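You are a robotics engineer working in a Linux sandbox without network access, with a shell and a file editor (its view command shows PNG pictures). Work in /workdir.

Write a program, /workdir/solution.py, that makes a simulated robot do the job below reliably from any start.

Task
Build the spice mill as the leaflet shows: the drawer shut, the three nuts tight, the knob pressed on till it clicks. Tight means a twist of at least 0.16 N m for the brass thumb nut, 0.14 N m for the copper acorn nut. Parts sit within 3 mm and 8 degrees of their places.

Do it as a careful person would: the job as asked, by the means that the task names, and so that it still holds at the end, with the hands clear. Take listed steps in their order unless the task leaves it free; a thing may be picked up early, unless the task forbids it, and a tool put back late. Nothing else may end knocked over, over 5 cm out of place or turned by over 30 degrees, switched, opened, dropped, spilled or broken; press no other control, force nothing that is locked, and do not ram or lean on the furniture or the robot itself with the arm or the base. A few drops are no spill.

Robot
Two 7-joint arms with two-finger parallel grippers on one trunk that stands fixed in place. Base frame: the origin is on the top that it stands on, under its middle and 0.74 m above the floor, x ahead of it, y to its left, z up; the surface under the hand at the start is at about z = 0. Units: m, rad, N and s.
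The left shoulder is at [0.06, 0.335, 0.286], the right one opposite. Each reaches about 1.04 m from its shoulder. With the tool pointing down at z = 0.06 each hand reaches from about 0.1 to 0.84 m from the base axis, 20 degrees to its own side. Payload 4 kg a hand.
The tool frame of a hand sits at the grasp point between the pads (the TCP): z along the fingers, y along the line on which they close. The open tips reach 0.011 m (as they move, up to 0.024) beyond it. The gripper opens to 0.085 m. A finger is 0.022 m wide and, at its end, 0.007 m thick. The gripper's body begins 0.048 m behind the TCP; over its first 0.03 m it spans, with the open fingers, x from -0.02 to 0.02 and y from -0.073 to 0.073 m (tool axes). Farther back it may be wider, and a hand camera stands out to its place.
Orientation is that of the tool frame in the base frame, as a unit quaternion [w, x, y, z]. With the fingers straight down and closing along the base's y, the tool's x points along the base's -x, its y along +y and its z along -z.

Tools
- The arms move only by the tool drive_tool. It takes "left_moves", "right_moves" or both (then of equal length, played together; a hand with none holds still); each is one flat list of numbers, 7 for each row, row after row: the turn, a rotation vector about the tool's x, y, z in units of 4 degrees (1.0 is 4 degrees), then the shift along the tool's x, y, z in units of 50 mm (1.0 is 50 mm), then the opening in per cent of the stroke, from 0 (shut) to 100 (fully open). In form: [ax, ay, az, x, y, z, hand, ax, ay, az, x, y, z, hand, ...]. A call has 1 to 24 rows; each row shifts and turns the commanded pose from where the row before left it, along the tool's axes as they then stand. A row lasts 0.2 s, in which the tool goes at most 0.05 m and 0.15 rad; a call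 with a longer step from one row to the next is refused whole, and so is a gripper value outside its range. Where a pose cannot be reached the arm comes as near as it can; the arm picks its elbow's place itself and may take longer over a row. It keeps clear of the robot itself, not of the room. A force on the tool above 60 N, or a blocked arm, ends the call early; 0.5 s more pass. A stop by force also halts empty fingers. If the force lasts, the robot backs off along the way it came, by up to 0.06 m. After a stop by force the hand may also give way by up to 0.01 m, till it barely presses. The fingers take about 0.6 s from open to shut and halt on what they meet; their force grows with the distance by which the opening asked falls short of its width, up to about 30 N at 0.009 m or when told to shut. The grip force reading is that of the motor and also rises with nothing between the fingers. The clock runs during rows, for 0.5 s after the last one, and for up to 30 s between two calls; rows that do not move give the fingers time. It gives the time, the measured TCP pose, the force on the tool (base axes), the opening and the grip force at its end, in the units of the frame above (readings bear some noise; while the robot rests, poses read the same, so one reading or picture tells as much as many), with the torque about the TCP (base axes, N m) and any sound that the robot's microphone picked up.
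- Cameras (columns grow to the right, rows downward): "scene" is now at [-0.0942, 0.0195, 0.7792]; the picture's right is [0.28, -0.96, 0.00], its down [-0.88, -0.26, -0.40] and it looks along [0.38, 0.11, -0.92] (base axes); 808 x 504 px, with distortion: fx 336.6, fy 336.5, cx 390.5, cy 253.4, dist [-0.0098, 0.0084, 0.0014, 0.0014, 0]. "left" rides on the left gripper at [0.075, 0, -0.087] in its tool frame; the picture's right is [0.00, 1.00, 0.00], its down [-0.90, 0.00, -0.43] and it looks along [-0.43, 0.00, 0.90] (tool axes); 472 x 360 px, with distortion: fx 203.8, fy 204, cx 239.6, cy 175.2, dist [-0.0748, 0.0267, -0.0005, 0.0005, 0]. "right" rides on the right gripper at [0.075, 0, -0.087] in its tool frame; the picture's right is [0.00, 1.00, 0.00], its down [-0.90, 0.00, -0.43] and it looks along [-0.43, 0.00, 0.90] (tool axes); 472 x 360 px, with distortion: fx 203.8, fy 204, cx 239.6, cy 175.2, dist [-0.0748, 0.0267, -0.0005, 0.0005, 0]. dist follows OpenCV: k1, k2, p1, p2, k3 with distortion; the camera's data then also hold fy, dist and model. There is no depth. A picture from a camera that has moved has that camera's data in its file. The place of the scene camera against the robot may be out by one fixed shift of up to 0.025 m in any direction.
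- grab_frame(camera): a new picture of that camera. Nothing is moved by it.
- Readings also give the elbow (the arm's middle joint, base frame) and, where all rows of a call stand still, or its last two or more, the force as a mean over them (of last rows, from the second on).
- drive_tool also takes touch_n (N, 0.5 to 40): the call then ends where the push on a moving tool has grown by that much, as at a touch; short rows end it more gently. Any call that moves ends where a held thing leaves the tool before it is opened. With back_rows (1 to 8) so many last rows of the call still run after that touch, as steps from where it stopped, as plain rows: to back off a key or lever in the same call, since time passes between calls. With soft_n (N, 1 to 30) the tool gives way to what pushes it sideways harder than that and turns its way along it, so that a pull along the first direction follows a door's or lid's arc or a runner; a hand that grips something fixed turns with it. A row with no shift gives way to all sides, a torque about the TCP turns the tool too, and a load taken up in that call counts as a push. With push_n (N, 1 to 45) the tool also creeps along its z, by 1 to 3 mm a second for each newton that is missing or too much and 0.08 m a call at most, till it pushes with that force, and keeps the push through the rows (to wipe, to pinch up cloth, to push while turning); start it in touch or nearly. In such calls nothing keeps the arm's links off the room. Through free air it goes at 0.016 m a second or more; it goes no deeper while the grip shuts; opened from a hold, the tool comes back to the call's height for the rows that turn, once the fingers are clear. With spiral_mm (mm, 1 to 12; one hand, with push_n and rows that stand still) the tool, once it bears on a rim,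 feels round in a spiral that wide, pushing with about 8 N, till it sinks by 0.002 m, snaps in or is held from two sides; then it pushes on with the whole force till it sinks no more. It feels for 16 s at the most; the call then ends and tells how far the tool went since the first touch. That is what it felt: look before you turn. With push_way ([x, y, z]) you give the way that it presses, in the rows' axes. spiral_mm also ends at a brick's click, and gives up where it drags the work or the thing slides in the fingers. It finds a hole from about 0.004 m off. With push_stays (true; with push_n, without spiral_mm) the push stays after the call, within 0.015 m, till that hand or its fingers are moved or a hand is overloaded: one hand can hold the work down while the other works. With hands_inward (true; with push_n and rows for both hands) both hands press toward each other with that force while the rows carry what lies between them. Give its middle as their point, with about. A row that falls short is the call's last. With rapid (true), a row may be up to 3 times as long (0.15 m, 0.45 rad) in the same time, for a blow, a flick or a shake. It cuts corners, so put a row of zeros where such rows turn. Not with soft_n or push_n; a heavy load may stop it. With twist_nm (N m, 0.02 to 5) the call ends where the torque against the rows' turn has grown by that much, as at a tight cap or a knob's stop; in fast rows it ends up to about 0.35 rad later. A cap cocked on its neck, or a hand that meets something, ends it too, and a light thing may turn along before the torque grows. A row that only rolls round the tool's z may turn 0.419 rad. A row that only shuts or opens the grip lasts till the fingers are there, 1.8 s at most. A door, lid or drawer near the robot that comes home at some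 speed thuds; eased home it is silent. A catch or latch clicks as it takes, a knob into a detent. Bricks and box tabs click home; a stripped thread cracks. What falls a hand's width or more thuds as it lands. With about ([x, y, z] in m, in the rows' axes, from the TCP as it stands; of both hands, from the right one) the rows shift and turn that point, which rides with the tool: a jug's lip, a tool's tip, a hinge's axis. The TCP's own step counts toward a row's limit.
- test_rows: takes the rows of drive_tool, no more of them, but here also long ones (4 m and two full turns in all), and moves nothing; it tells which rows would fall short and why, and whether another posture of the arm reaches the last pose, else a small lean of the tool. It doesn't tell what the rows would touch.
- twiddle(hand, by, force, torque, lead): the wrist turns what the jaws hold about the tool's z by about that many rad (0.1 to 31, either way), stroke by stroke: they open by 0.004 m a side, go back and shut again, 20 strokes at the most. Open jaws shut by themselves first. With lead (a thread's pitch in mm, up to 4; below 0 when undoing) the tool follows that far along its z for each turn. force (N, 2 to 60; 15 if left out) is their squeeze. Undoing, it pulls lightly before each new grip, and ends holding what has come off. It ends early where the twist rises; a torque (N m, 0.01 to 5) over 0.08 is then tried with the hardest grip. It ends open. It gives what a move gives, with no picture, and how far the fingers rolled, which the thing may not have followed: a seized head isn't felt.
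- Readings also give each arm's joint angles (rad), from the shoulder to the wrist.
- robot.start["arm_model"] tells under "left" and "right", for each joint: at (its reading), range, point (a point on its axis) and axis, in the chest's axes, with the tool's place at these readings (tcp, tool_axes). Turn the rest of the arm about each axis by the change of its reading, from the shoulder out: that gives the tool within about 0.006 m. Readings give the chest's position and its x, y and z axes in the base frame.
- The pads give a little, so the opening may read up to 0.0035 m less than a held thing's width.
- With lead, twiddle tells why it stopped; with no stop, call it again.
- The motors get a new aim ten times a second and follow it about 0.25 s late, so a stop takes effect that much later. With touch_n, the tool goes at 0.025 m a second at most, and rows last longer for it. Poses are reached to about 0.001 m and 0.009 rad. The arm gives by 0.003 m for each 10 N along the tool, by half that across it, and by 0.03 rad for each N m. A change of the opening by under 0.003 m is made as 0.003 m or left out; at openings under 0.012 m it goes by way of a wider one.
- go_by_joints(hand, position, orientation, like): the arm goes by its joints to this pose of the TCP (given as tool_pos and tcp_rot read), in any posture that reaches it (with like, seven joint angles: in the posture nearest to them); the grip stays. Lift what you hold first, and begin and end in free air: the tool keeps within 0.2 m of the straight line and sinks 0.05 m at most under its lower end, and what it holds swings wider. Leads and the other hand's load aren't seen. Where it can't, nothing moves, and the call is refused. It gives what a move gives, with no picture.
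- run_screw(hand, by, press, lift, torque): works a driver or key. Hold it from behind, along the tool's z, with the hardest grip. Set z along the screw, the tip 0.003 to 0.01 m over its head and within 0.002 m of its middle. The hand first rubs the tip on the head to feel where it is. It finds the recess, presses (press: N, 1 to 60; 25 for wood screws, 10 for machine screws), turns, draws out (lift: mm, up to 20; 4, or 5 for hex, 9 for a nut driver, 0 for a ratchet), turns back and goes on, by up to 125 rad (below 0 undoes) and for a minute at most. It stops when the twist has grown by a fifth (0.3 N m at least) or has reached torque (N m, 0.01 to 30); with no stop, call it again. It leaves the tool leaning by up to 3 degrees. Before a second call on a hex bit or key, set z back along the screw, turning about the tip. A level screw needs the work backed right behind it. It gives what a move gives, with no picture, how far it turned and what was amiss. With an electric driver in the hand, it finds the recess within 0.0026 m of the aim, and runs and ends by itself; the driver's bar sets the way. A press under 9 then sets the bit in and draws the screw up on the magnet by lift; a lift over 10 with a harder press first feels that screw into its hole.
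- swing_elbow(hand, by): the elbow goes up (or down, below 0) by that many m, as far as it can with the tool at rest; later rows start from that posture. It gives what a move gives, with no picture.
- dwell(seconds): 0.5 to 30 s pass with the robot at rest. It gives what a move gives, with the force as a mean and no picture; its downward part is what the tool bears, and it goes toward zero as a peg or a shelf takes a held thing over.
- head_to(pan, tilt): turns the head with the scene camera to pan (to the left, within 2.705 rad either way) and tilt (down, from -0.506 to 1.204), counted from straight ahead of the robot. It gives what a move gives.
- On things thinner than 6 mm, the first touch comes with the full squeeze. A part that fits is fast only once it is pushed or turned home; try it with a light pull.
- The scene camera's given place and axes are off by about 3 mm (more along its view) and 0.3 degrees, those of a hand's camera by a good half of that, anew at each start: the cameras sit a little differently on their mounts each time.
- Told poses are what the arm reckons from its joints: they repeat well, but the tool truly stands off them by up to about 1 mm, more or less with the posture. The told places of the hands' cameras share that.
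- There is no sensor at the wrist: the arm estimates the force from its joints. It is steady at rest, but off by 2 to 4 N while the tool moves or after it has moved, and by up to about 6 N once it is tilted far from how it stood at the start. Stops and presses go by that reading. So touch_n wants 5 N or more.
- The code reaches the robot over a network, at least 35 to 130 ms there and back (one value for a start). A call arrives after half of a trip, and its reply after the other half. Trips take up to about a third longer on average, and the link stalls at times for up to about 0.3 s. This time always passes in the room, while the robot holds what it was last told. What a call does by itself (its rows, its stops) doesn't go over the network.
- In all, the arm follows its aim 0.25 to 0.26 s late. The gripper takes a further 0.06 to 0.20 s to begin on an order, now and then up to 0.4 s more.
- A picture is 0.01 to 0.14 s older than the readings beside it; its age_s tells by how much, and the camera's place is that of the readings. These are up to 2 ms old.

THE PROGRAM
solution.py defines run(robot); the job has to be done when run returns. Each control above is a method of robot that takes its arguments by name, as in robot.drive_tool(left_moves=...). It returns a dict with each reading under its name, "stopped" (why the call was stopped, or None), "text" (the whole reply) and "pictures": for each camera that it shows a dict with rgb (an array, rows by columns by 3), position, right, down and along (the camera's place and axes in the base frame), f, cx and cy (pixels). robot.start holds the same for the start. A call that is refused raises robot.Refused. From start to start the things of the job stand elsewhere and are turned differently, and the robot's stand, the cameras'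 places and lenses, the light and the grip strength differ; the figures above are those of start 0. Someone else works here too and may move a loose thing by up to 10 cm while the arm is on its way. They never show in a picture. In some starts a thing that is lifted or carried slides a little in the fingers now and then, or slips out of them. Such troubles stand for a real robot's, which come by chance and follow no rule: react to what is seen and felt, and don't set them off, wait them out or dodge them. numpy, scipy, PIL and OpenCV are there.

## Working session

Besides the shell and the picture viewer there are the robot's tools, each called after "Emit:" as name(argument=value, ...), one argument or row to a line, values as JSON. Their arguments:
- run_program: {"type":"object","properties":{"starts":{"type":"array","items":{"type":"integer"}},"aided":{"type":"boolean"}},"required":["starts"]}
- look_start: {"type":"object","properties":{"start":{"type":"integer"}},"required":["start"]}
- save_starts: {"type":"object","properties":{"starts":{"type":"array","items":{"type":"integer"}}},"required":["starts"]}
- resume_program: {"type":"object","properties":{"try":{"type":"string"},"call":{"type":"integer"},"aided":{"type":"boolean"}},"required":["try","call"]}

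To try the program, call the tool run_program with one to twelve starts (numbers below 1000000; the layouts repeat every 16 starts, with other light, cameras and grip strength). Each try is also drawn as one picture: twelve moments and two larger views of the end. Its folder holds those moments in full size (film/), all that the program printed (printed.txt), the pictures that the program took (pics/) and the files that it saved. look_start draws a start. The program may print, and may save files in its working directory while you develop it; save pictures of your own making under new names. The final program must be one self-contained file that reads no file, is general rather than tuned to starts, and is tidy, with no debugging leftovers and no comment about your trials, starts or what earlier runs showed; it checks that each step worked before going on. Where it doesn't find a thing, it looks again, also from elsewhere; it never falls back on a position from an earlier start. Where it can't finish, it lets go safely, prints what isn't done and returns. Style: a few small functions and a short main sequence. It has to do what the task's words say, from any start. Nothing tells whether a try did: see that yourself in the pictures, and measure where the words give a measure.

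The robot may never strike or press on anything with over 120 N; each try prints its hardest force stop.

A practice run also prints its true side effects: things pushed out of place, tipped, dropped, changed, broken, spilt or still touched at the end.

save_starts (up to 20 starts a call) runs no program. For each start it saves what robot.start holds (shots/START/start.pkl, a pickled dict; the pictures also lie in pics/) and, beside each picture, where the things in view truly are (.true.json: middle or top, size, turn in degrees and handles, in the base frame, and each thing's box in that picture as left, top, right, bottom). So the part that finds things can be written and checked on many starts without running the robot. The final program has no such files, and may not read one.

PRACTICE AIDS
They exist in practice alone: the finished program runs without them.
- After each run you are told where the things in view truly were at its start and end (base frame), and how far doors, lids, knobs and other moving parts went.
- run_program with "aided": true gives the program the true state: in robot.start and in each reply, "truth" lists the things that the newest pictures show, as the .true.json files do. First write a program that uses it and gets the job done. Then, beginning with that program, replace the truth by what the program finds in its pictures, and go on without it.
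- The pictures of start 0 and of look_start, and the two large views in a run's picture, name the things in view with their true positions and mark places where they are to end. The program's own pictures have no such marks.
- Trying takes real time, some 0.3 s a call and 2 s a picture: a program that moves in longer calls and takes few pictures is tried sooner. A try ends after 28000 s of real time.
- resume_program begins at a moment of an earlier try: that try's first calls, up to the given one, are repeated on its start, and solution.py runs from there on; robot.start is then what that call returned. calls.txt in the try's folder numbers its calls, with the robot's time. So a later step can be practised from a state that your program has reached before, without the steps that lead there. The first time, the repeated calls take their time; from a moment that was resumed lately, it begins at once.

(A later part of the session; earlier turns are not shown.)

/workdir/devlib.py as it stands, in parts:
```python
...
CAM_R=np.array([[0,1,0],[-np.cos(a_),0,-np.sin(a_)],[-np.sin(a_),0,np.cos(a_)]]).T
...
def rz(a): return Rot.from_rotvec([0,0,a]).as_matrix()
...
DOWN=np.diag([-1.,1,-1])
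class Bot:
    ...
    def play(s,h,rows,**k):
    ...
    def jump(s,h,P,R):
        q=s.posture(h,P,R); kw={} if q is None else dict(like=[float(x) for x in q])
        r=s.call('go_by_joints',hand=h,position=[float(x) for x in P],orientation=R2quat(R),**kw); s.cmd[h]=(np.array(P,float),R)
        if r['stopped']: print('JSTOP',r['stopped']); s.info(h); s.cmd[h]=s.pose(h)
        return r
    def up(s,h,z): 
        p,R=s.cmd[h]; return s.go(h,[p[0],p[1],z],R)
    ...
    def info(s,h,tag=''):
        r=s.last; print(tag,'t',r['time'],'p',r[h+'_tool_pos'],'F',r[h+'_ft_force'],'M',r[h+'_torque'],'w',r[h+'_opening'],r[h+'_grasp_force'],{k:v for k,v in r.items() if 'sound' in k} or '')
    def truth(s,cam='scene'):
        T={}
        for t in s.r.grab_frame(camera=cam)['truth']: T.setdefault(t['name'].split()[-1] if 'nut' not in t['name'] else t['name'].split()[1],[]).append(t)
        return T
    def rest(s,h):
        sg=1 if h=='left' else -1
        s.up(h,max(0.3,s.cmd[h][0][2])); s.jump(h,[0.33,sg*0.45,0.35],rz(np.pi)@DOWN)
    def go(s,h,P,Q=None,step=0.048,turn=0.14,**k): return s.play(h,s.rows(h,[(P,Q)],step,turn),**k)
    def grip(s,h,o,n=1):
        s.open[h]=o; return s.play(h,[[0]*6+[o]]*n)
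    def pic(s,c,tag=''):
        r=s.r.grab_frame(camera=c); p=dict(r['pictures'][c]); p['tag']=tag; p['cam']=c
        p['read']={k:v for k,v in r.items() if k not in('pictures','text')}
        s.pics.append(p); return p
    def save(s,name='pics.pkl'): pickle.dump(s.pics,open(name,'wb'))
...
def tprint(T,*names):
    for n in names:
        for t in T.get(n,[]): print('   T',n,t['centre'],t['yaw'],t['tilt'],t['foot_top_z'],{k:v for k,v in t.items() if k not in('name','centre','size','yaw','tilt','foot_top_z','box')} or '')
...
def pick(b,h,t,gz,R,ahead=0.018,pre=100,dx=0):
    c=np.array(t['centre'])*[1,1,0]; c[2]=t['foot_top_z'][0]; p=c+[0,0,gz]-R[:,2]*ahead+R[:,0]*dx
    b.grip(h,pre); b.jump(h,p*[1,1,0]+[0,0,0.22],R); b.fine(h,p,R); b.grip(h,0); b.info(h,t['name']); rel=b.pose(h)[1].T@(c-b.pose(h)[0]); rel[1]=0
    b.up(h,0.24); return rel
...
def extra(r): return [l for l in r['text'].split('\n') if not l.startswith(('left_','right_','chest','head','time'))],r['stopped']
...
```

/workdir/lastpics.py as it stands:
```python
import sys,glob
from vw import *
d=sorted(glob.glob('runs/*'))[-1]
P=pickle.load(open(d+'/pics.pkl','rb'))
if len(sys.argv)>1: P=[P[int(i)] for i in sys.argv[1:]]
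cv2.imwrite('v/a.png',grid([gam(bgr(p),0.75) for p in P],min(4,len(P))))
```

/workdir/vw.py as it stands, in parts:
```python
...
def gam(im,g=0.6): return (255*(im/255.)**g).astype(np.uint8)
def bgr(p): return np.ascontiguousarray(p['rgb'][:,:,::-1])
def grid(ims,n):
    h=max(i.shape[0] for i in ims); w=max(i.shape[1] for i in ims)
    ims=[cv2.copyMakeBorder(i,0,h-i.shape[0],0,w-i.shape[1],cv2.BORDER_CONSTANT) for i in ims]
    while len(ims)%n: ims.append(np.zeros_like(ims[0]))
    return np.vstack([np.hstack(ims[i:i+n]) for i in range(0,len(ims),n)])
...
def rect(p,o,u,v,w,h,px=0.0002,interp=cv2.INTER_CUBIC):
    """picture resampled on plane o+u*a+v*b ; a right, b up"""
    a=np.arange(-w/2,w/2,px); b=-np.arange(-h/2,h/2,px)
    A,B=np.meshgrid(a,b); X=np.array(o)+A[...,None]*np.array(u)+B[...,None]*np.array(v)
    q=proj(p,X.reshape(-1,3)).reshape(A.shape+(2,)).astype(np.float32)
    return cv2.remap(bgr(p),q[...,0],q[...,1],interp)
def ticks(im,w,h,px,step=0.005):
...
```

Emit:
resume_program(
  try="017_start13",
  call=378,
  aided=true,
)

```text
start 13: the program ran to its end; ended at 978 s after 24 calls; force stops 0; side effects: none; picture: runs/020_start13/film.png
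truly, at the start (base frame, m): wooden mill box middle [0.447, 0.107, 0.064], turned -90.0 degrees; small wooden drawer middle [0.289, 0.063, 0.02], turned -124.0 degrees; steel burr spindle middle [0.299, -0.251, 0.013], turned 138.0 degrees; iron burr ring middle [0.326, 0.212, 0.011], turned 83.0 degrees; brass hopper middle [0.446, 0.251, 0.019], turned 24.0 degrees; brass bridge bar middle [0.343, -0.166, 0.022], turned -86.0 degrees; copper pillar middle [0.321, -0.026, 0.02], turned -156.0 degrees; copper pillar middle [0.167, 0.102, 0.02], turned 84.0 degrees; steel crank middle [0.563, -0.242, 0.012], turned 13.0 degrees; brass thumb nut middle [0.499, -0.185, 0.008], turned -96.0 degrees; brass thumb nut middle [0.127, 0.036, 0.008], turned -5.0 degrees; copper acorn nut middle [0.181, -0.148, 0.012], turned -49.0 degrees; black crank knob middle [0.2, -0.207, 0.016], turned 120.0 degrees; leaflet middle [0.632, 0.013, 0.133], turned -87.0 degrees; wooden parts board middle [0.392, -0.176, 0.011], turned -87.0 degrees
truly, at the end (base frame, m): wooden mill box middle [0.451, 0.1, 0.064], turned -89.0 degrees; small wooden drawer middle [0.433, 0.1, 0.028], turned -89.0 degrees; steel burr spindle middle [0.452, 0.1, 0.102], turned -102.0 degrees; iron burr ring middle [0.451, 0.101, 0.071], turned 3.0 degrees; brass hopper middle [0.451, 0.101, 0.094], turned 0.0 degrees; brass bridge bar middle [0.451, 0.1, 0.117], turned -89.0 degrees; copper pillar middle [0.452, 0.05, 0.092], turned -156.0 degrees; copper pillar middle [0.45, 0.15, 0.092], turned -92.0 degrees; steel crank middle [0.448, 0.064, 0.154], turned -96.0 degrees; brass thumb nut middle [0.452, 0.05, 0.128], turned 26.0 degrees; brass thumb nut middle [0.451, 0.15, 0.128], turned 58.0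 degrees; copper acorn nut middle [0.452, 0.1, 0.164], turned -44.0 degrees; black crank knob middle [0.2, -0.207, 0.016], turned 120.0 degrees; wooden parts board middle [0.394, -0.177, 0.011], turned -86.0 degrees; leaflet middle [0.632, 0.013, 0.133], turned -87.0 degrees
fork t 795.3 p [0.4507, 0.0119, 0.15] F [0.0, -1.9, 0.2] M [0.2, 0.01, -0.06] w 0.0275 0.0 
[0.4505 0.0115 0.1502]
(['fingers rolled: 16.232', 'strokes: 6'], None)
 t 857.1 p [0.4515, 0.1014, 0.1833] F [0.4, -1.9, 0.0] M [0.15, 0.09, -0.19] w 0.0317 0.0 
   T acorn [0.451, 0.1, 0.167] 129.0 0 [0.155, 0.179] 
   T box [0.451, 0.1, 0.064] -89.0 0 [0.0, 0.127] 
   T spindle [0.451, 0.1, 0.102] -96.0 0 [0.046, 0.159] 
   T crank [0.447, 0.064, 0.151] -96.0 5 [0.135, 0.167] 
fork t 857.1 p [0.4507, 0.0114, 0.15] F [0.0, -2.0, 0.2] M [0.21, -0.04, -0.06] w 0.0275 0.1 
(['fingers rolled: 15.708', 'strokes: 6'], None)
 t 927.5 p [0.4512, 0.1005, 0.1819] F [1.3, -0.7, -0.2] M [0.1, 0.24, -0.15] w 0.0317 0.1 
   T acorn [0.452, 0.099, 0.165] -52.0 1 [0.153, 0.177] 
   T box [0.451, 0.1, 0.064] -89.0 0 [0.0, 0.127] 
   T spindle [0.451, 0.1, 0.102] -99.0 1 [0.046, 0.159] 
   T crank [0.448, 0.063, 0.152] -96.0 4 [0.137, 0.167] 
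fork t 927.5 p [0.4505, 0.0115, 0.15] F [0.1, -1.9, 0.0] M [0.21, -0.02, -0.05] w 0.0275 0.0 
(['fingers rolled: 5.149', 'strokes: 5', 'stopped: the twist at the wrist rose to the torque asked for'], 'the twist at the wrist rose to the torque asked for')
 t 975.4 p [0.4522, 0.1, 0.1814] F [1.9, -0.6, -0.4] M [-0.06, 0.31, -0.17] w 0.0317 0.2 
   T acorn [0.452, 0.1, 0.164] -44.0 0 [0.152, 0.176] 
   T box [0.451, 0.1, 0.064] -89.0 0 [0.0, 0.127] 
   T spindle [0.452, 0.1, 0.102] -102.0 0 [0.046, 0.159] 
   T crank [0.448, 0.064, 0.154] -96.0 0 [0.142, 0.166] 
fork t 975.4 p [0.4505, 0.0115, 0.15] F [-0.7, -1.1, -1.9] M [0.48, 0.11, -0.22] w 0.0275 0.1 
   T crank [0.448, 0.064, 0.154] -96.0 0 [0.142, 0.166] 
   T acorn [0.452, 0.1, 0.164] -44.0 0 [0.152, 0.176] 
   T spindle [0.452, 0.1, 0.102] -102.0 0 [0.046, 0.159] 
   T box [0.451, 0.1, 0.064] -89.0 0 [0.0, 0.127]
```

```bash
cd /workdir; head -12 runs/020*/printed.txt | cut -c1-300; tail -1 runs/020*/calls.txt; python lastpics.py
```

```text
fork t 795.3 p [0.4507, 0.0119, 0.15] F [0.0, -1.9, 0.2] M [0.2, 0.01, -0.06] w 0.0275 0.0 
[0.4505 0.0115 0.1502]
(['fingers rolled: 16.232', 'strokes: 6'], None)
 t 857.1 p [0.4515, 0.1014, 0.1833] F [0.4, -1.9, 0.0] M [0.15, 0.09, -0.19] w 0.0317 0.0 
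   T acorn [0.451, 0.1, 0.167] 129.0 0 [0.155, 0.179] 
   T box [0.451, 0.1, 0.064] -89.0 0 [0.0, 0.127] 
   T spindle [0.451, 0.1, 0.102] -96.0 0 [0.046, 0.159] 
   T crank [0.447, 0.064, 0.151] -96.0 5 [0.135, 0.167] 
fork t 857.1 p [0.4507, 0.0114, 0.15] F [0.0, -2.0, 0.2] M [0.21, -0.04, -0.06] w 0.0275 0.1 
(['fingers rolled: 15.708', 'strokes: 6'], None)
 t 927.5 p [0.4512, 0.1005, 0.1819] F [1.3, -0.7, -0.2] M [0.1, 0.24, -0.15] w 0.0317 0.1 
   T acorn [0.452, 0.099, 0.165] -52.0 1 [0.153, 0.177] 
402 978.1 s grab_frame
```

View /workdir/v/a.png

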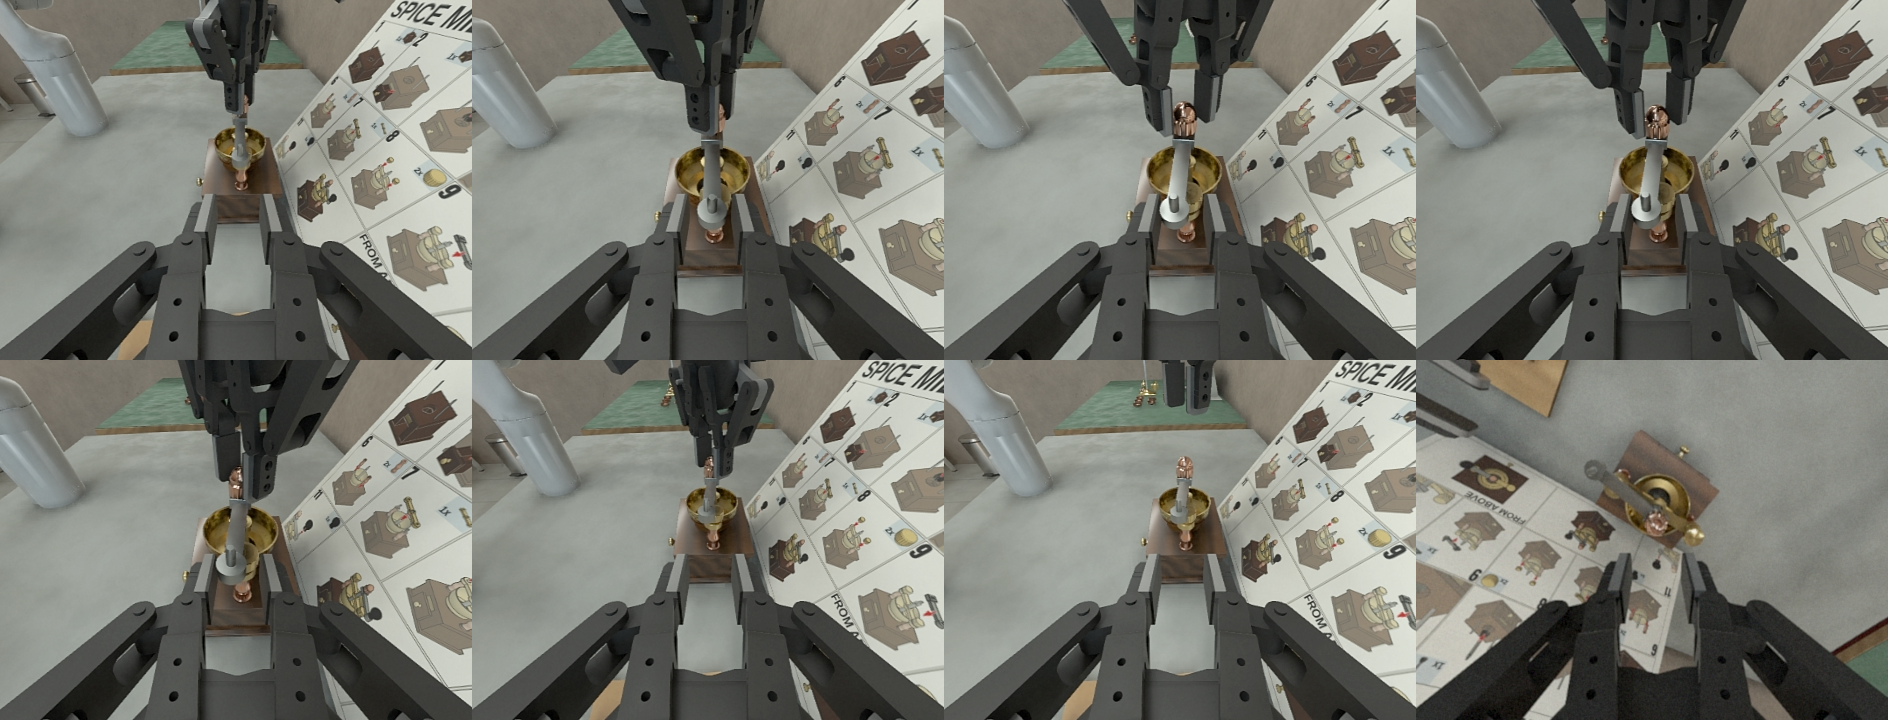

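```bash
cd /workdir
cat > e11.py <<'EOF'
def run(robot):
    b=Bot(robot); b.rest('right'); h='left'; T=b.truth(); t=T['knob'][0]; R=rz(np.radians(120))@DOWN
    rel=pick(b,h,t,0.010,R,0.0215,70); b.pic(h,'held')
    T=b.truth(); S=np.array(T['spindle'][0]['centre'])*[1,1,0]; u=rz(np.radians(T['crank'][0]['yaw']))[:,0]; X=S+u*0.072; R=rz(np.radians(150))@DOWN
    b.jump(h,X+[0,0,0.24],R); b.go(h,X+[0,0,0.204],R); T=b.truth(h); tprint(T,'knob','crank'); b.pic(h)
    e=(X-T['knob'][0]['centre'])*[1,1,0]; print(e); b.go(h,b.cmd[h][0]+e+[0.002,0,0]); b.pic(h)
    r=b.play(h,[[0]*7]*2,push_n=8,spiral_mm=5); b.info(h,'spiral'); print(extra(r)); tprint(b.truth(h),'knob','crank','box'); b.pic(h)
    for f in(12,16,20,25,30,35,40,45):
        r=b.play(h,[[0]*7]*6,push_n=f); b.info(h,f); print(extra(r)); tprint(b.truth(h),'knob','crank','box')
    b.pic(h); b.grip(h,70); b.up(h,0.25); b.pic(h); tprint(b.truth(h),'knob','crank','box')
    b.save()
EOF
cat devlib.py e11.py > solution.py
```

```text
(no output)
```

Emit:
resume_program(
  try="020_start13",
  call=402,
  aided=true,
)

```text
start 13: the program ran to its end; ended at 1030 s after 40 calls; force stops 0; side effects: none; picture: runs/021_start13/film.png
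truly, at the start (base frame, m): wooden mill box middle [0.447, 0.107, 0.064], turned -90.0 degrees; small wooden drawer middle [0.289, 0.063, 0.02], turned -124.0 degrees; steel burr spindle middle [0.299, -0.251, 0.013], turned 138.0 degrees; iron burr ring middle [0.326, 0.212, 0.011], turned 83.0 degrees; brass hopper middle [0.446, 0.251, 0.019], turned 24.0 degrees; brass bridge bar middle [0.343, -0.166, 0.022], turned -86.0 degrees; copper pillar middle [0.321, -0.026, 0.02], turned -156.0 degrees; copper pillar middle [0.167, 0.102, 0.02], turned 84.0 degrees; steel crank middle [0.563, -0.242, 0.012], turned 13.0 degrees; brass thumb nut middle [0.499, -0.185, 0.008], turned -96.0 degrees; brass thumb nut middle [0.127, 0.036, 0.008], turned -5.0 degrees; copper acorn nut middle [0.181, -0.148, 0.012], turned -49.0 degrees; black crank knob middle [0.2, -0.207, 0.016], turned 120.0 degrees; leaflet middle [0.632, 0.013, 0.133], turned -87.0 degrees; wooden parts board middle [0.392, -0.176, 0.011], turned -87.0 degrees
truly, at the end (base frame, m): wooden mill box middle [0.451, 0.099, 0.064], turned -89.0 degrees; small wooden drawer middle [0.434, 0.1, 0.028], turned -89.0 degrees; steel burr spindle middle [0.452, 0.099, 0.102], turned -100.0 degrees; iron burr ring middle [0.452, 0.1, 0.071], turned 3.0 degrees; brass hopper middle [0.451, 0.101, 0.094], turned 0.0 degrees; brass bridge bar middle [0.452, 0.1, 0.117], turned -89.0 degrees; copper pillar middle [0.452, 0.049, 0.092], turned -156.0 degrees; copper pillar middle [0.451, 0.15, 0.092], turned -92.0 degrees; steel crank middle [0.449, 0.063, 0.154], turned -95.0 degrees; brass thumb nut middle [0.453, 0.049, 0.128], turned 26.0 degrees; brass thumb nut middle [0.451, 0.149, 0.128], turned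 58.0 degrees; copper acorn nut middle [0.452, 0.099, 0.164], turned -43.0 degrees; black crank knob middle [0.446, 0.027, 0.167], turned 151.0 degrees; leaflet middle [0.632, 0.013, 0.133], turned -87.0 degrees; wooden parts board middle [0.394, -0.177, 0.011], turned -86.0 degrees
.2 p [0.4439, 0.0264, 0.1826] F [0.8, 3.0, 16.1] M [0.01, 0.26, -0.12] w 0.0288 27.2 
(["left joints allow a turn about the tool's z of: [4.014, -3.84]", 'heard: snap'], None)
   T knob [0.444, 0.027, 0.166] 150.0 1 [0.151, 0.182] 
   T crank [0.448, 0.063, 0.153] -95.0 1 [0.141, 0.166] 
   T box [0.451, 0.1, 0.064] -89.0 0 [0.0, 0.127] 
20 t 1018.0 p [0.4443, 0.0258, 0.1811] F [0.2, 3.5, 20.6] M [-0.06, 0.08, -0.11] w 0.0284 26.6 
(["left joints allow a turn about the tool's z of: [4.014, -3.84]"], None)
   T knob [0.444, 0.026, 0.166] 151.0 1 [0.15, 0.182] 
   T crank [0.448, 0.063, 0.153] -95.0 1 [0.14, 0.166] 
   T box [0.451, 0.1, 0.064] -89.0 0 [0.0, 0.128] 
25 t 1019.8 p [0.4446, 0.0257, 0.1746] F [1.2, 1.5, 21.1] M [0.06, 0.14, -0.13] w 0.0284 26.9 
(["left joints allow a turn about the tool's z of: [4.014, -3.84]"], None)
   T knob [0.444, 0.027, 0.166] 151.0 1 [0.151, 0.182] 
   T crank [0.448, 0.063, 0.153] -95.0 1 [0.14, 0.166] 
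   T box [0.451, 0.1, 0.064] -89.0 0 [0.0, 0.127] 
30 t 1021.5 p [0.4455, 0.0257, 0.171] F [-0.4, 4.1, 30.2] M [0.27, 0.3, 0.1] w 0.0284 26.9 
(["left joints allow a turn about the tool's z of: [4.014, -3.84]"], None)
   T knob [0.445, 0.026, 0.166] 151.0 1 [0.151, 0.182] 
   T crank [0.448, 0.062, 0.153] -95.0 1 [0.14, 0.166] 
   T box [0.451, 0.1, 0.064] -89.0 0 [0.0, 0.127] 
35 t 1023.3 p [0.4459, 0.0255, 0.1709] F [-1.3, 4.8, 35.5] M [0.36, 0.4, 0.17] w 0.0284 27.1 
(["left joints allow a turn about the tool's z of: [4.014, -3.84]"], None)
   T knob [0.445, 0.026, 0.166] 151.0 1 [0.15, 0.182] 
   T crank [0.448, 0.062, 0.153] -95.0 1 [0.14, 0.166] 
   T box [0.451, 0.1, 0.064] -89.0 0 [0.0, 0.127] 
40 t 1025.1 p [0.4457, 0.0252, 0.1707] F [-1.1, 5.5, 40.3] M [0.49, 0.41, 0.15] w 0.0284 26.2 
(["left joints allow a turn about the tool's z of: [4.014, -3.84]"], None)
   T knob [0.445, 0.026, 0.166] 151.0 1 [0.15, 0.182] 
   T crank [0.448, 0.062, 0.153] -95.0 1 [0.14, 0.166] 
   T box [0.451, 0.099, 0.064] -89.0 0 [0.0, 0.127] 
45 t 1026.9 p [0.446, 0.0251, 0.1706] F [-2.0, 4.4, 45.2] M [0.67, 0.42, 0.22] w 0.0284 26.4 
(["left joints allow a turn about the tool's z of: [4.014, -3.84]"], None)
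   T knob [0.446, 0.026, 0.166] 151.0 1 [0.15, 0.182] 
   T crank [0.449, 0.062, 0.153] -94.0 1 [0.14, 0.166] 
   T box [0.451, 0.099, 0.064] -89.0 0 [0.0, 0.127] 
   T knob [0.446, 0.027, 0.167] 151.0 1 [0.151, 0.183] 
   T crank [0.449, 0.063, 0.154] -95.0 1 [0.141, 0.166] 
   T box [0.451, 0.099, 0.064] -89.0 0 [0.0, 0.127]
```

```bash
cd /workdir; head -32 runs/021*/printed.txt | cut -c1-300; tail -1 runs/021*/calls.txt; python lastpics.py
```

```text
black crank knob t 997.3 p [0.1995, -0.2069, 0.0319] F [0.4, -1.6, 0.8] M [0.19, 0.06, -0.16] w 0.0288 26.5 
   T knob [0.445, 0.028, 0.188] 150.0 0 [0.172, 0.203] 
   T crank [0.448, 0.064, 0.154] -96.0 0 [0.142, 0.166] 
[-0.0005  0.0004 -0.    ]
STOP stopped in row 2 (left hand): it sank and bears again, or is held from two sides; the commanded pose is now th
spiral t 1012.5 p [0.4423, 0.0262, 0.1847] F [1.4, -0.4, 3.7] M [0.27, 0.19, -0.19] w 0.0288 26.9 
(["left joints allow a turn about the tool's z of: [4.014, -3.84]", 'the left tool went since the first touch: [-0.0044, -0.0017, -0.0123]', 'stopped in row 2 (left hand): it sank and bears again, or is held from two sides; the commanded pose is now the measured one'], 'stopped in row 2 (left hand):
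   T knob [0.442, 0.027, 0.168] 150.0 4 [0.152, 0.185] 
   T crank [0.446, 0.063, 0.154] -97.0 1 [0.141, 0.166] 
   T box [0.451, 0.1, 0.064] -89.0 0 [0.0, 0.127] 
12 t 1014.4 p [0.4436, 0.0262, 0.1834] F [1.3, 0.9, 12.4] M [0.16, 0.22, -0.12] w 0.0288 27.0 
(["left joints allow a turn about the tool's z of: [4.014, -3.84]"], None)
   T knob [0.444, 0.027, 0.167] 150.0 3 [0.151, 0.184] 
   T crank [0.447, 0.063, 0.153] -96.0 1 [0.141, 0.166] 
   T box [0.451, 0.1, 0.064] -89.0 0 [0.0, 0.127] 
16 t 1016.2 p [0.4439, 0.0264, 0.1826] F [0.8, 3.0, 16.1] M [0.01, 0.26, -0.12] w 0.0288 27.2 
(["left joints allow a turn about the tool's z of: [4.014, -3.84]", 'heard: snap'], None)
   T knob [0.444, 0.027, 0.166] 150.0 1 [0.151, 0.182] 
   T crank [0.448, 0.063, 0.153] -95.0 1 [0.141, 0.166] 
   T box [0.451, 0.1, 0.064] -89.0 0 [0.0, 0.127] 
20 t 1018.0 p [0.4443, 0.0258, 0.1811] F [0.2, 3.5, 20.6] M [-0.06, 0.08, -0.11] w 0.0284 26.6 
(["left joints allow a turn about the tool's z of: [4.014, -3.84]"], None)
   T knob [0.444, 0.026, 0.166] 151.0 1 [0.15, 0.182] 
   T crank [0.448, 0.063, 0.153] -95.0 1 [0.14, 0.166] 
   T box [0.451, 0.1, 0.064] -89.0 0 [0.0, 0.128] 
25 t 1019.8 p [0.4446, 0.0257, 0.1746] F [1.2, 1.5, 21.1] M [0.06, 0.14, -0.13] w 0.0284 26.9 
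(["left joints allow a turn about the tool's z of: [4.014, -3.84]"], None)
   T knob [0.444, 0.027, 0.166] 151.0 1 [0.151, 0.182] 
   T crank [0.448, 0.063, 0.153] -95.0 1 [0.14, 0.166] 
   T box [0.451, 0.1, 0.064] -89.0 0 [0.0, 0.127] 
30 t 1021.5 p [0.4455, 0.0257, 0.171] F [-0.4, 4.1, 30.2] M [0.27, 0.3, 0.1] w 0.0284 26.9 
(["left joints allow a turn about the tool's z of: [4.014, -3.84]"], None)
442 1030.2 s grab_frame
```

View /workdir/v/a.png

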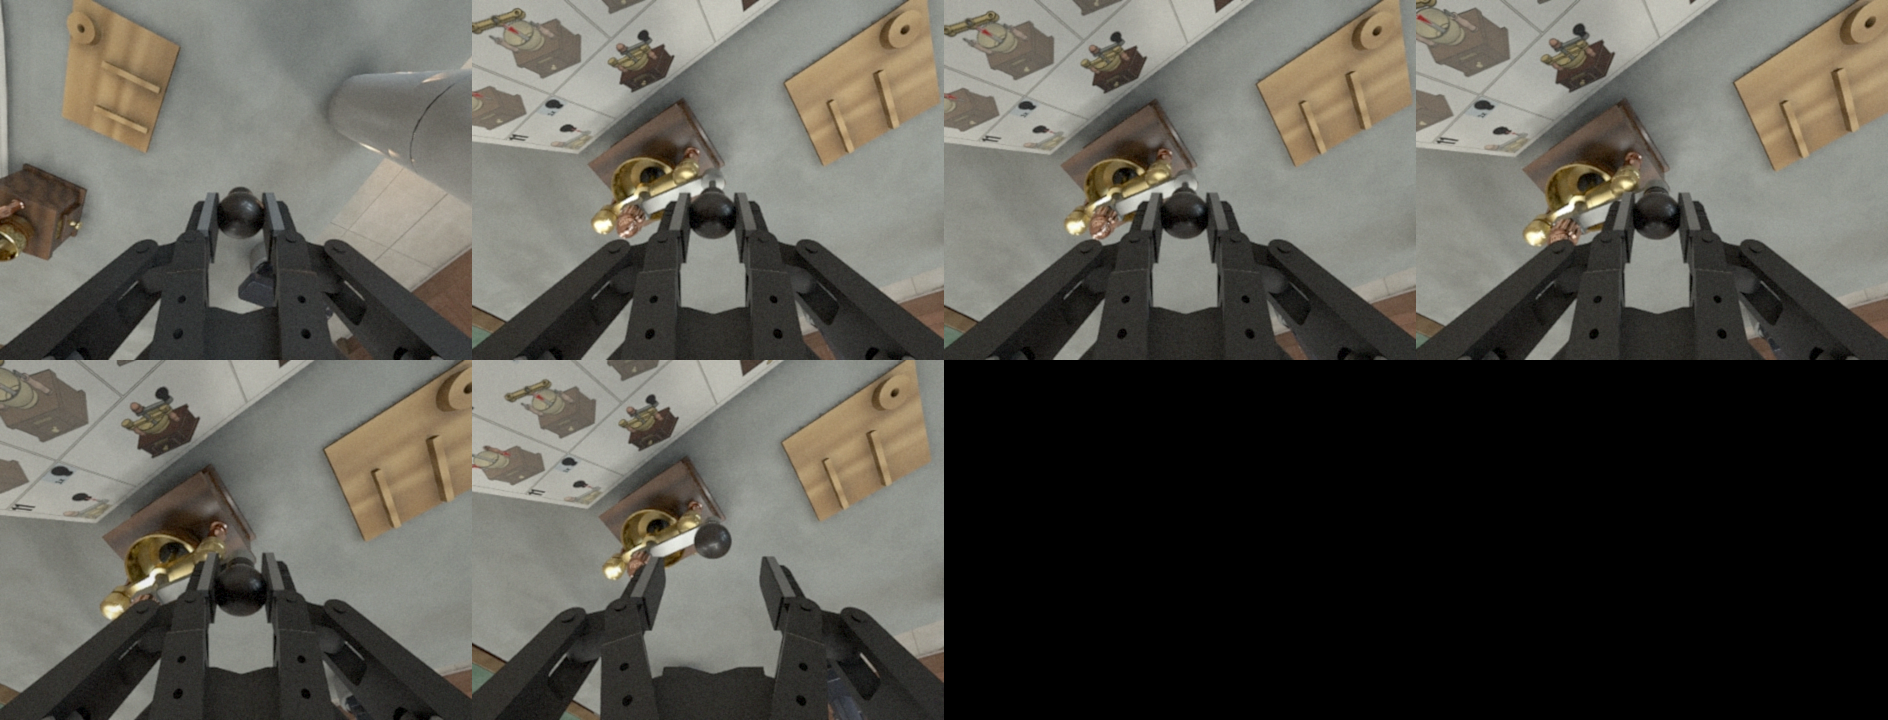

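```bash
cd /workdir
python -c "
from vw import *
ims=[bgr(pickle.load(open(f'shots/{s}/start.pkl','rb'))['pictures']['scene']) for s in range(16)]
cv2.imwrite('v/a.png',grid([up(i,0.62) for i in ims],4))
"
```

```text
(no output)
```

View /workdir/v/a.png

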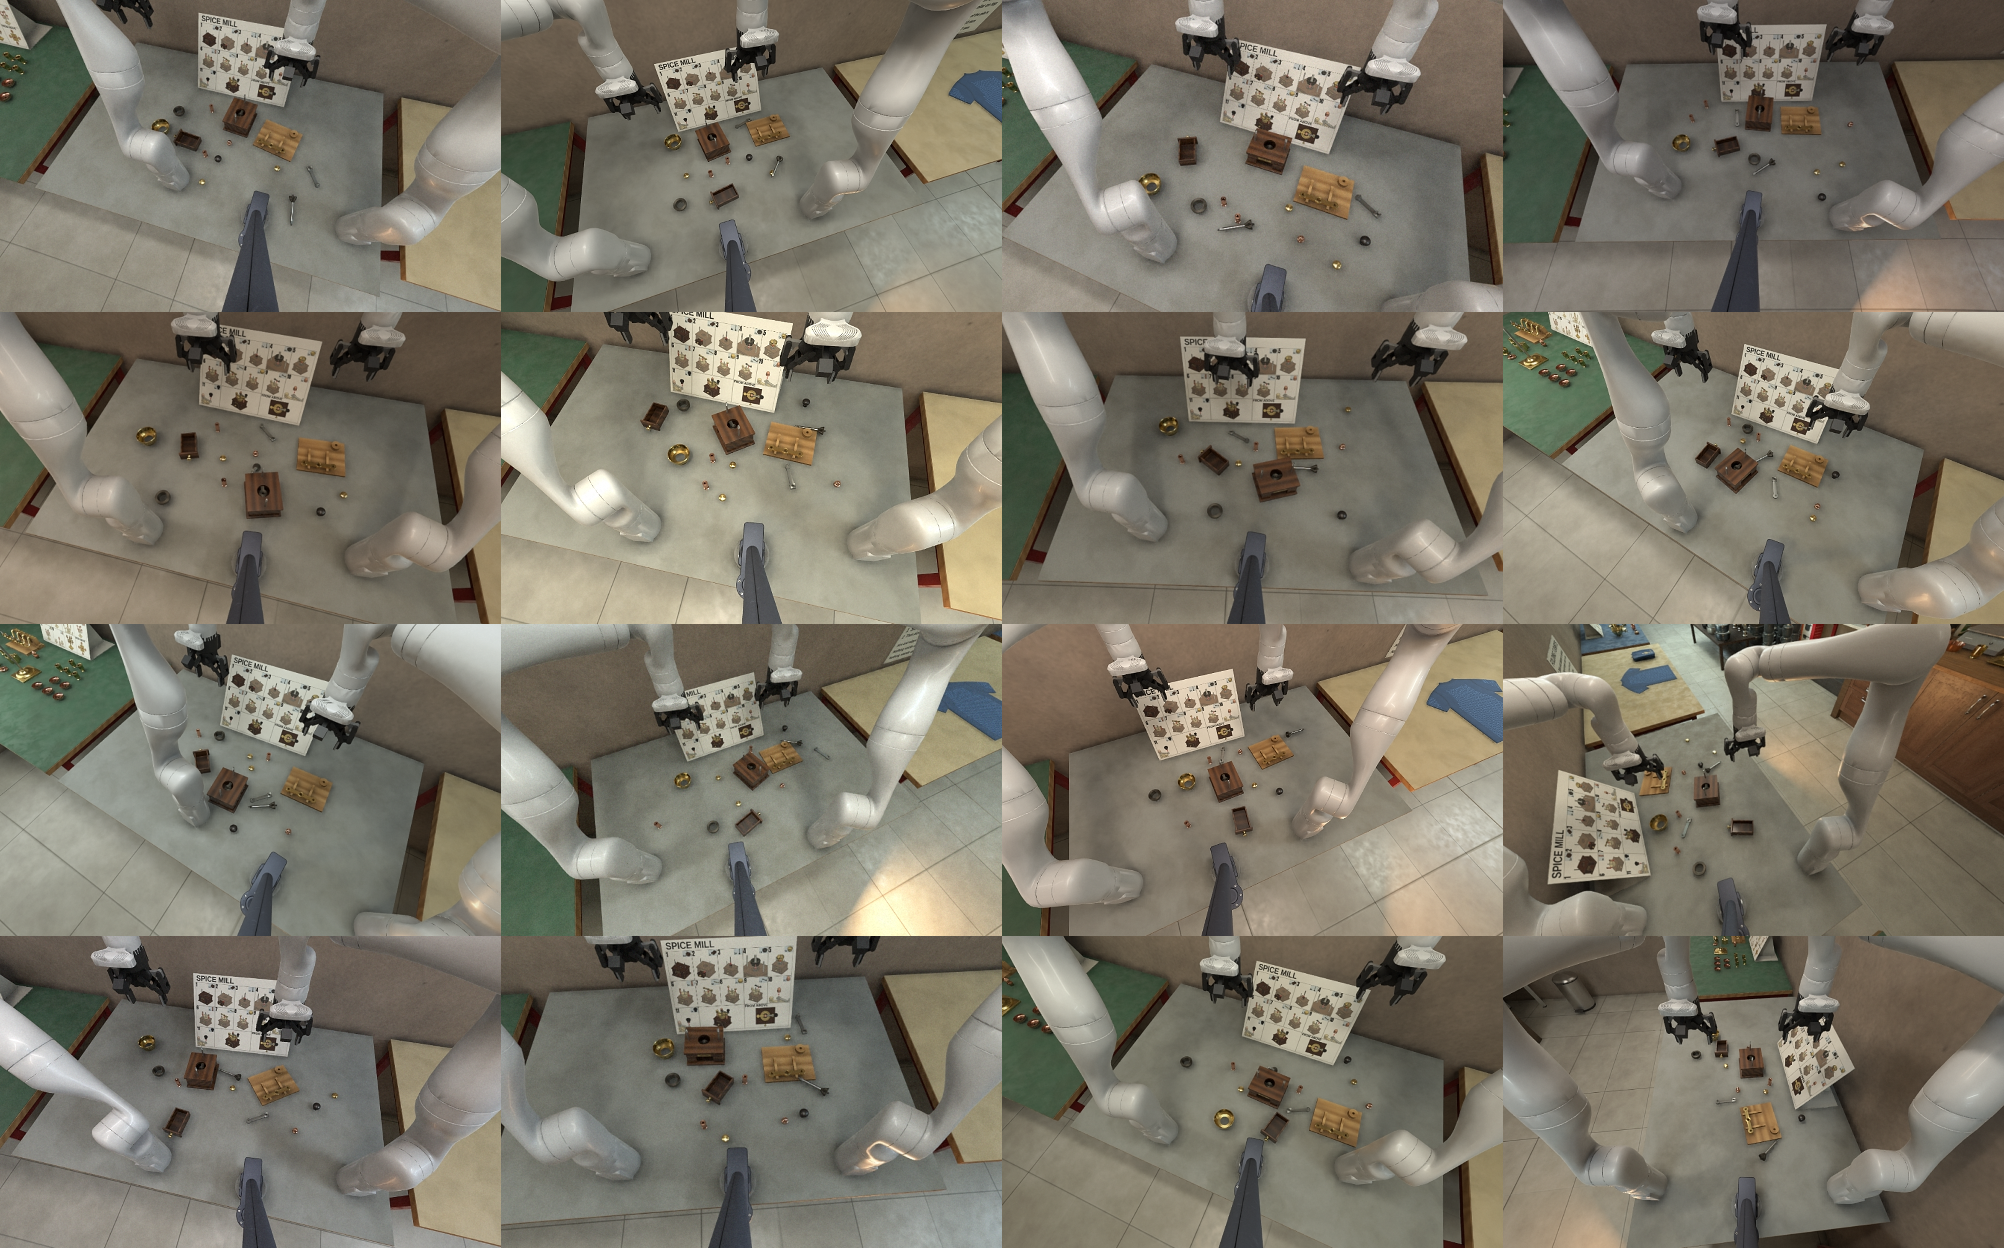

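```bash
cd /workdir && python -c "
from vw import *
P=pickle.load(open('runs/004_start2/pics.pkl','rb'))
cv2.imwrite('v/a.png',grid([up(gam(bgr(p),0.8)[70:250,140:340],1.6) for p in P],6))
for p in P: print(p['tag'],np.round(p['position'],3),np.round(p['along'],2))
"
```

```text
box [0.445 0.102 0.246] [ 0.35  0.   -0.94]
box [0.446 0.103 0.216] [ 0.43 -0.   -0.9 ]
box [0.354 0.103 0.243] [ 0.64 -0.   -0.77]
box [0.26  0.102 0.169] [ 0.89 -0.   -0.45]
small wooden drawer [0.386 0.381 0.157] [ 0.34 -0.   -0.94]
small wooden drawer [0.298 0.38  0.116] [ 0.75  0.01 -0.66]
brass hopper [0.218 0.439 0.154] [ 0.35  0.   -0.94]
brass hopper [0.189 0.441 0.144] [ 0.49 -0.   -0.87]
iron burr ring [0.199 0.264 0.147] [ 0.34  0.   -0.94]
iron burr ring [0.188 0.264 0.144] [ 0.4   0.   -0.92]
copper pillar [0.233 0.193 0.156] [ 0.34  0.   -0.94]
copper pillar [0.188 0.192 0.141] [ 0.55  0.   -0.83]
steel burr spindle [0.169 0.134 0.146] [ 0.34  0.01 -0.94]
steel burr spindle [0.123 0.132 0.129] [ 0.56  0.01 -0.83]
brass bridge bar [ 0.317 -0.088  0.152] [ 0.34  0.   -0.94]
brass bridge bar [ 0.23  -0.087  0.116] [ 0.75  0.   -0.66]
steel crank [ 0.35  -0.239  0.14 ] [ 0.34 -0.   -0.94]
steel crank [ 0.277 -0.239  0.115] [ 0.68  0.   -0.73]
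brass thumb nut [ 0.145 -0.164  0.136] [ 0.35 -0.   -0.94]
brass thumb nut [ 0.137 -0.164  0.134] [ 0.38 -0.   -0.92]
copper acorn nut [ 0.187 -0.056  0.142] [ 0.34  0.   -0.94]
copper acorn nut [ 0.099 -0.057  0.107] [ 0.75 -0.   -0.66]
black crank knob [ 0.231 -0.233  0.144] [ 0.34  0.   -0.94]
black crank knob [ 0.207 -0.233  0.138] [ 0.46  0.   -0.89]
```

View /workdir/v/a.png

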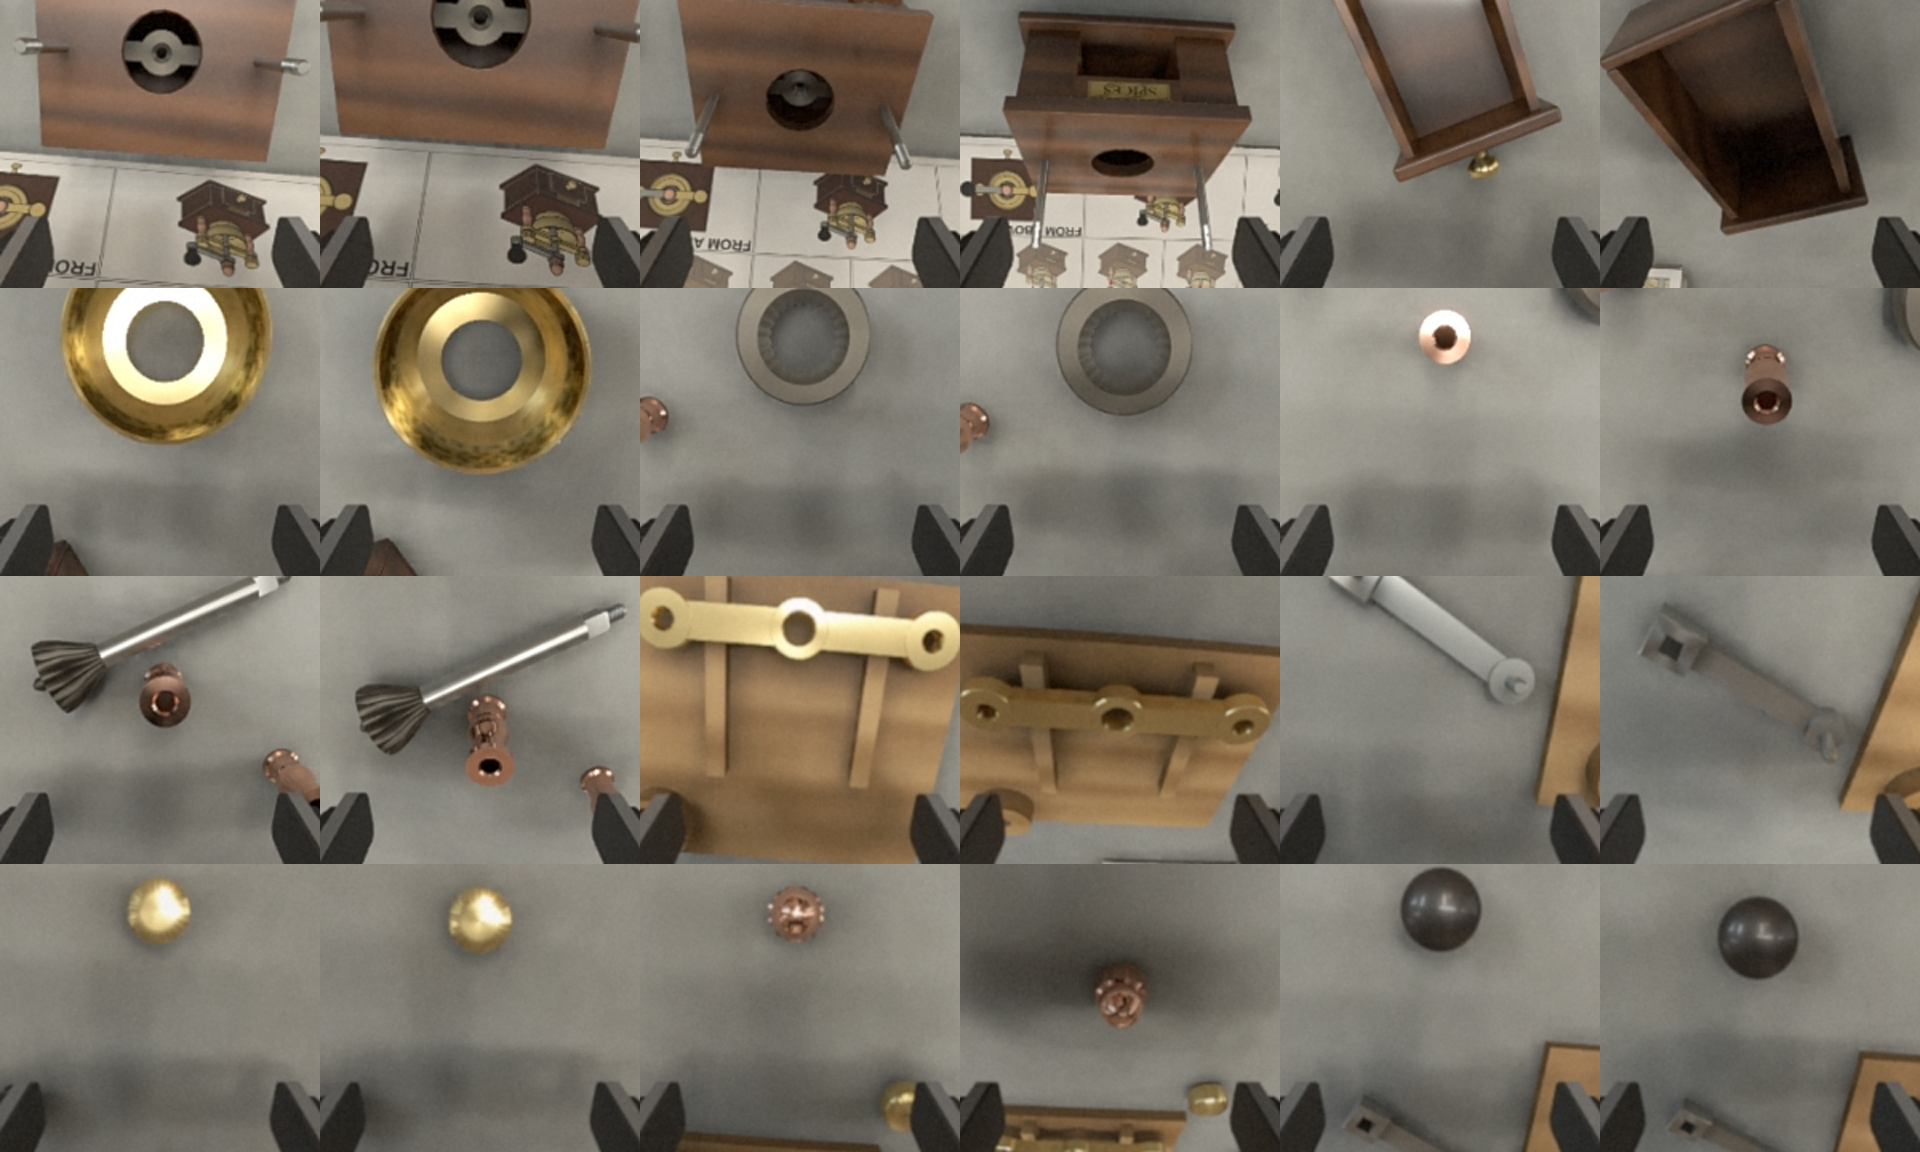

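```bash
cd /workdir && python -c "
from vw import *
P=pickle.load(open('runs/008_start13/pics.pkl','rb'))
ims=[]
import devlib as d
for i in range(0,18,3):
    h=P[i]; C=np.array([h['right'],h['down'],h['along']]).T; R=C@d.CAM_R.T; tcp=np.array(h['position'])-R@d.CAM_P
    p=P[i+1]; n=p['tag'].split()[0]
    t=min([t for t in p['read']['truth'] if n in t['name']],key=lambda t:-t['centre'][2]); c=np.array(t['centre'])
    v=c-np.array(p['position']); print(n,c,v.round(3),t['foot_top_z']); v[2]=0; v/=np.linalg.norm(v); u=np.cross(v,[0,0,1])
    w=0.08 if n in('hopper','ring') else 0.05
    ims.append(ticks(gam(rect(p,c,u,[0,0,1],w,w,w/500),0.7),w,w,w/500))
cv2.imwrite('v/a.png',grid(ims,3))
"
```

```text
hopper [0.42  0.115 0.28 ] [ 0.     0.211 -0.094] [0.245, 0.316]
ring [0.42  0.118 0.277] [ 0.     0.214 -0.097] [0.256, 0.298]
pillar [0.42  0.118 0.273] [ 0.     0.213 -0.102] [0.25, 0.296]
acorn [0.42  0.114 0.284] [ 0.001  0.21  -0.09 ] [0.267, 0.3]
knob [0.42  0.116 0.278] [ 0.     0.211 -0.096] [0.256, 0.3]
thumb [ 0.42  -0.117  0.278] [ 0.001 -0.214 -0.098] [0.266, 0.291]
```

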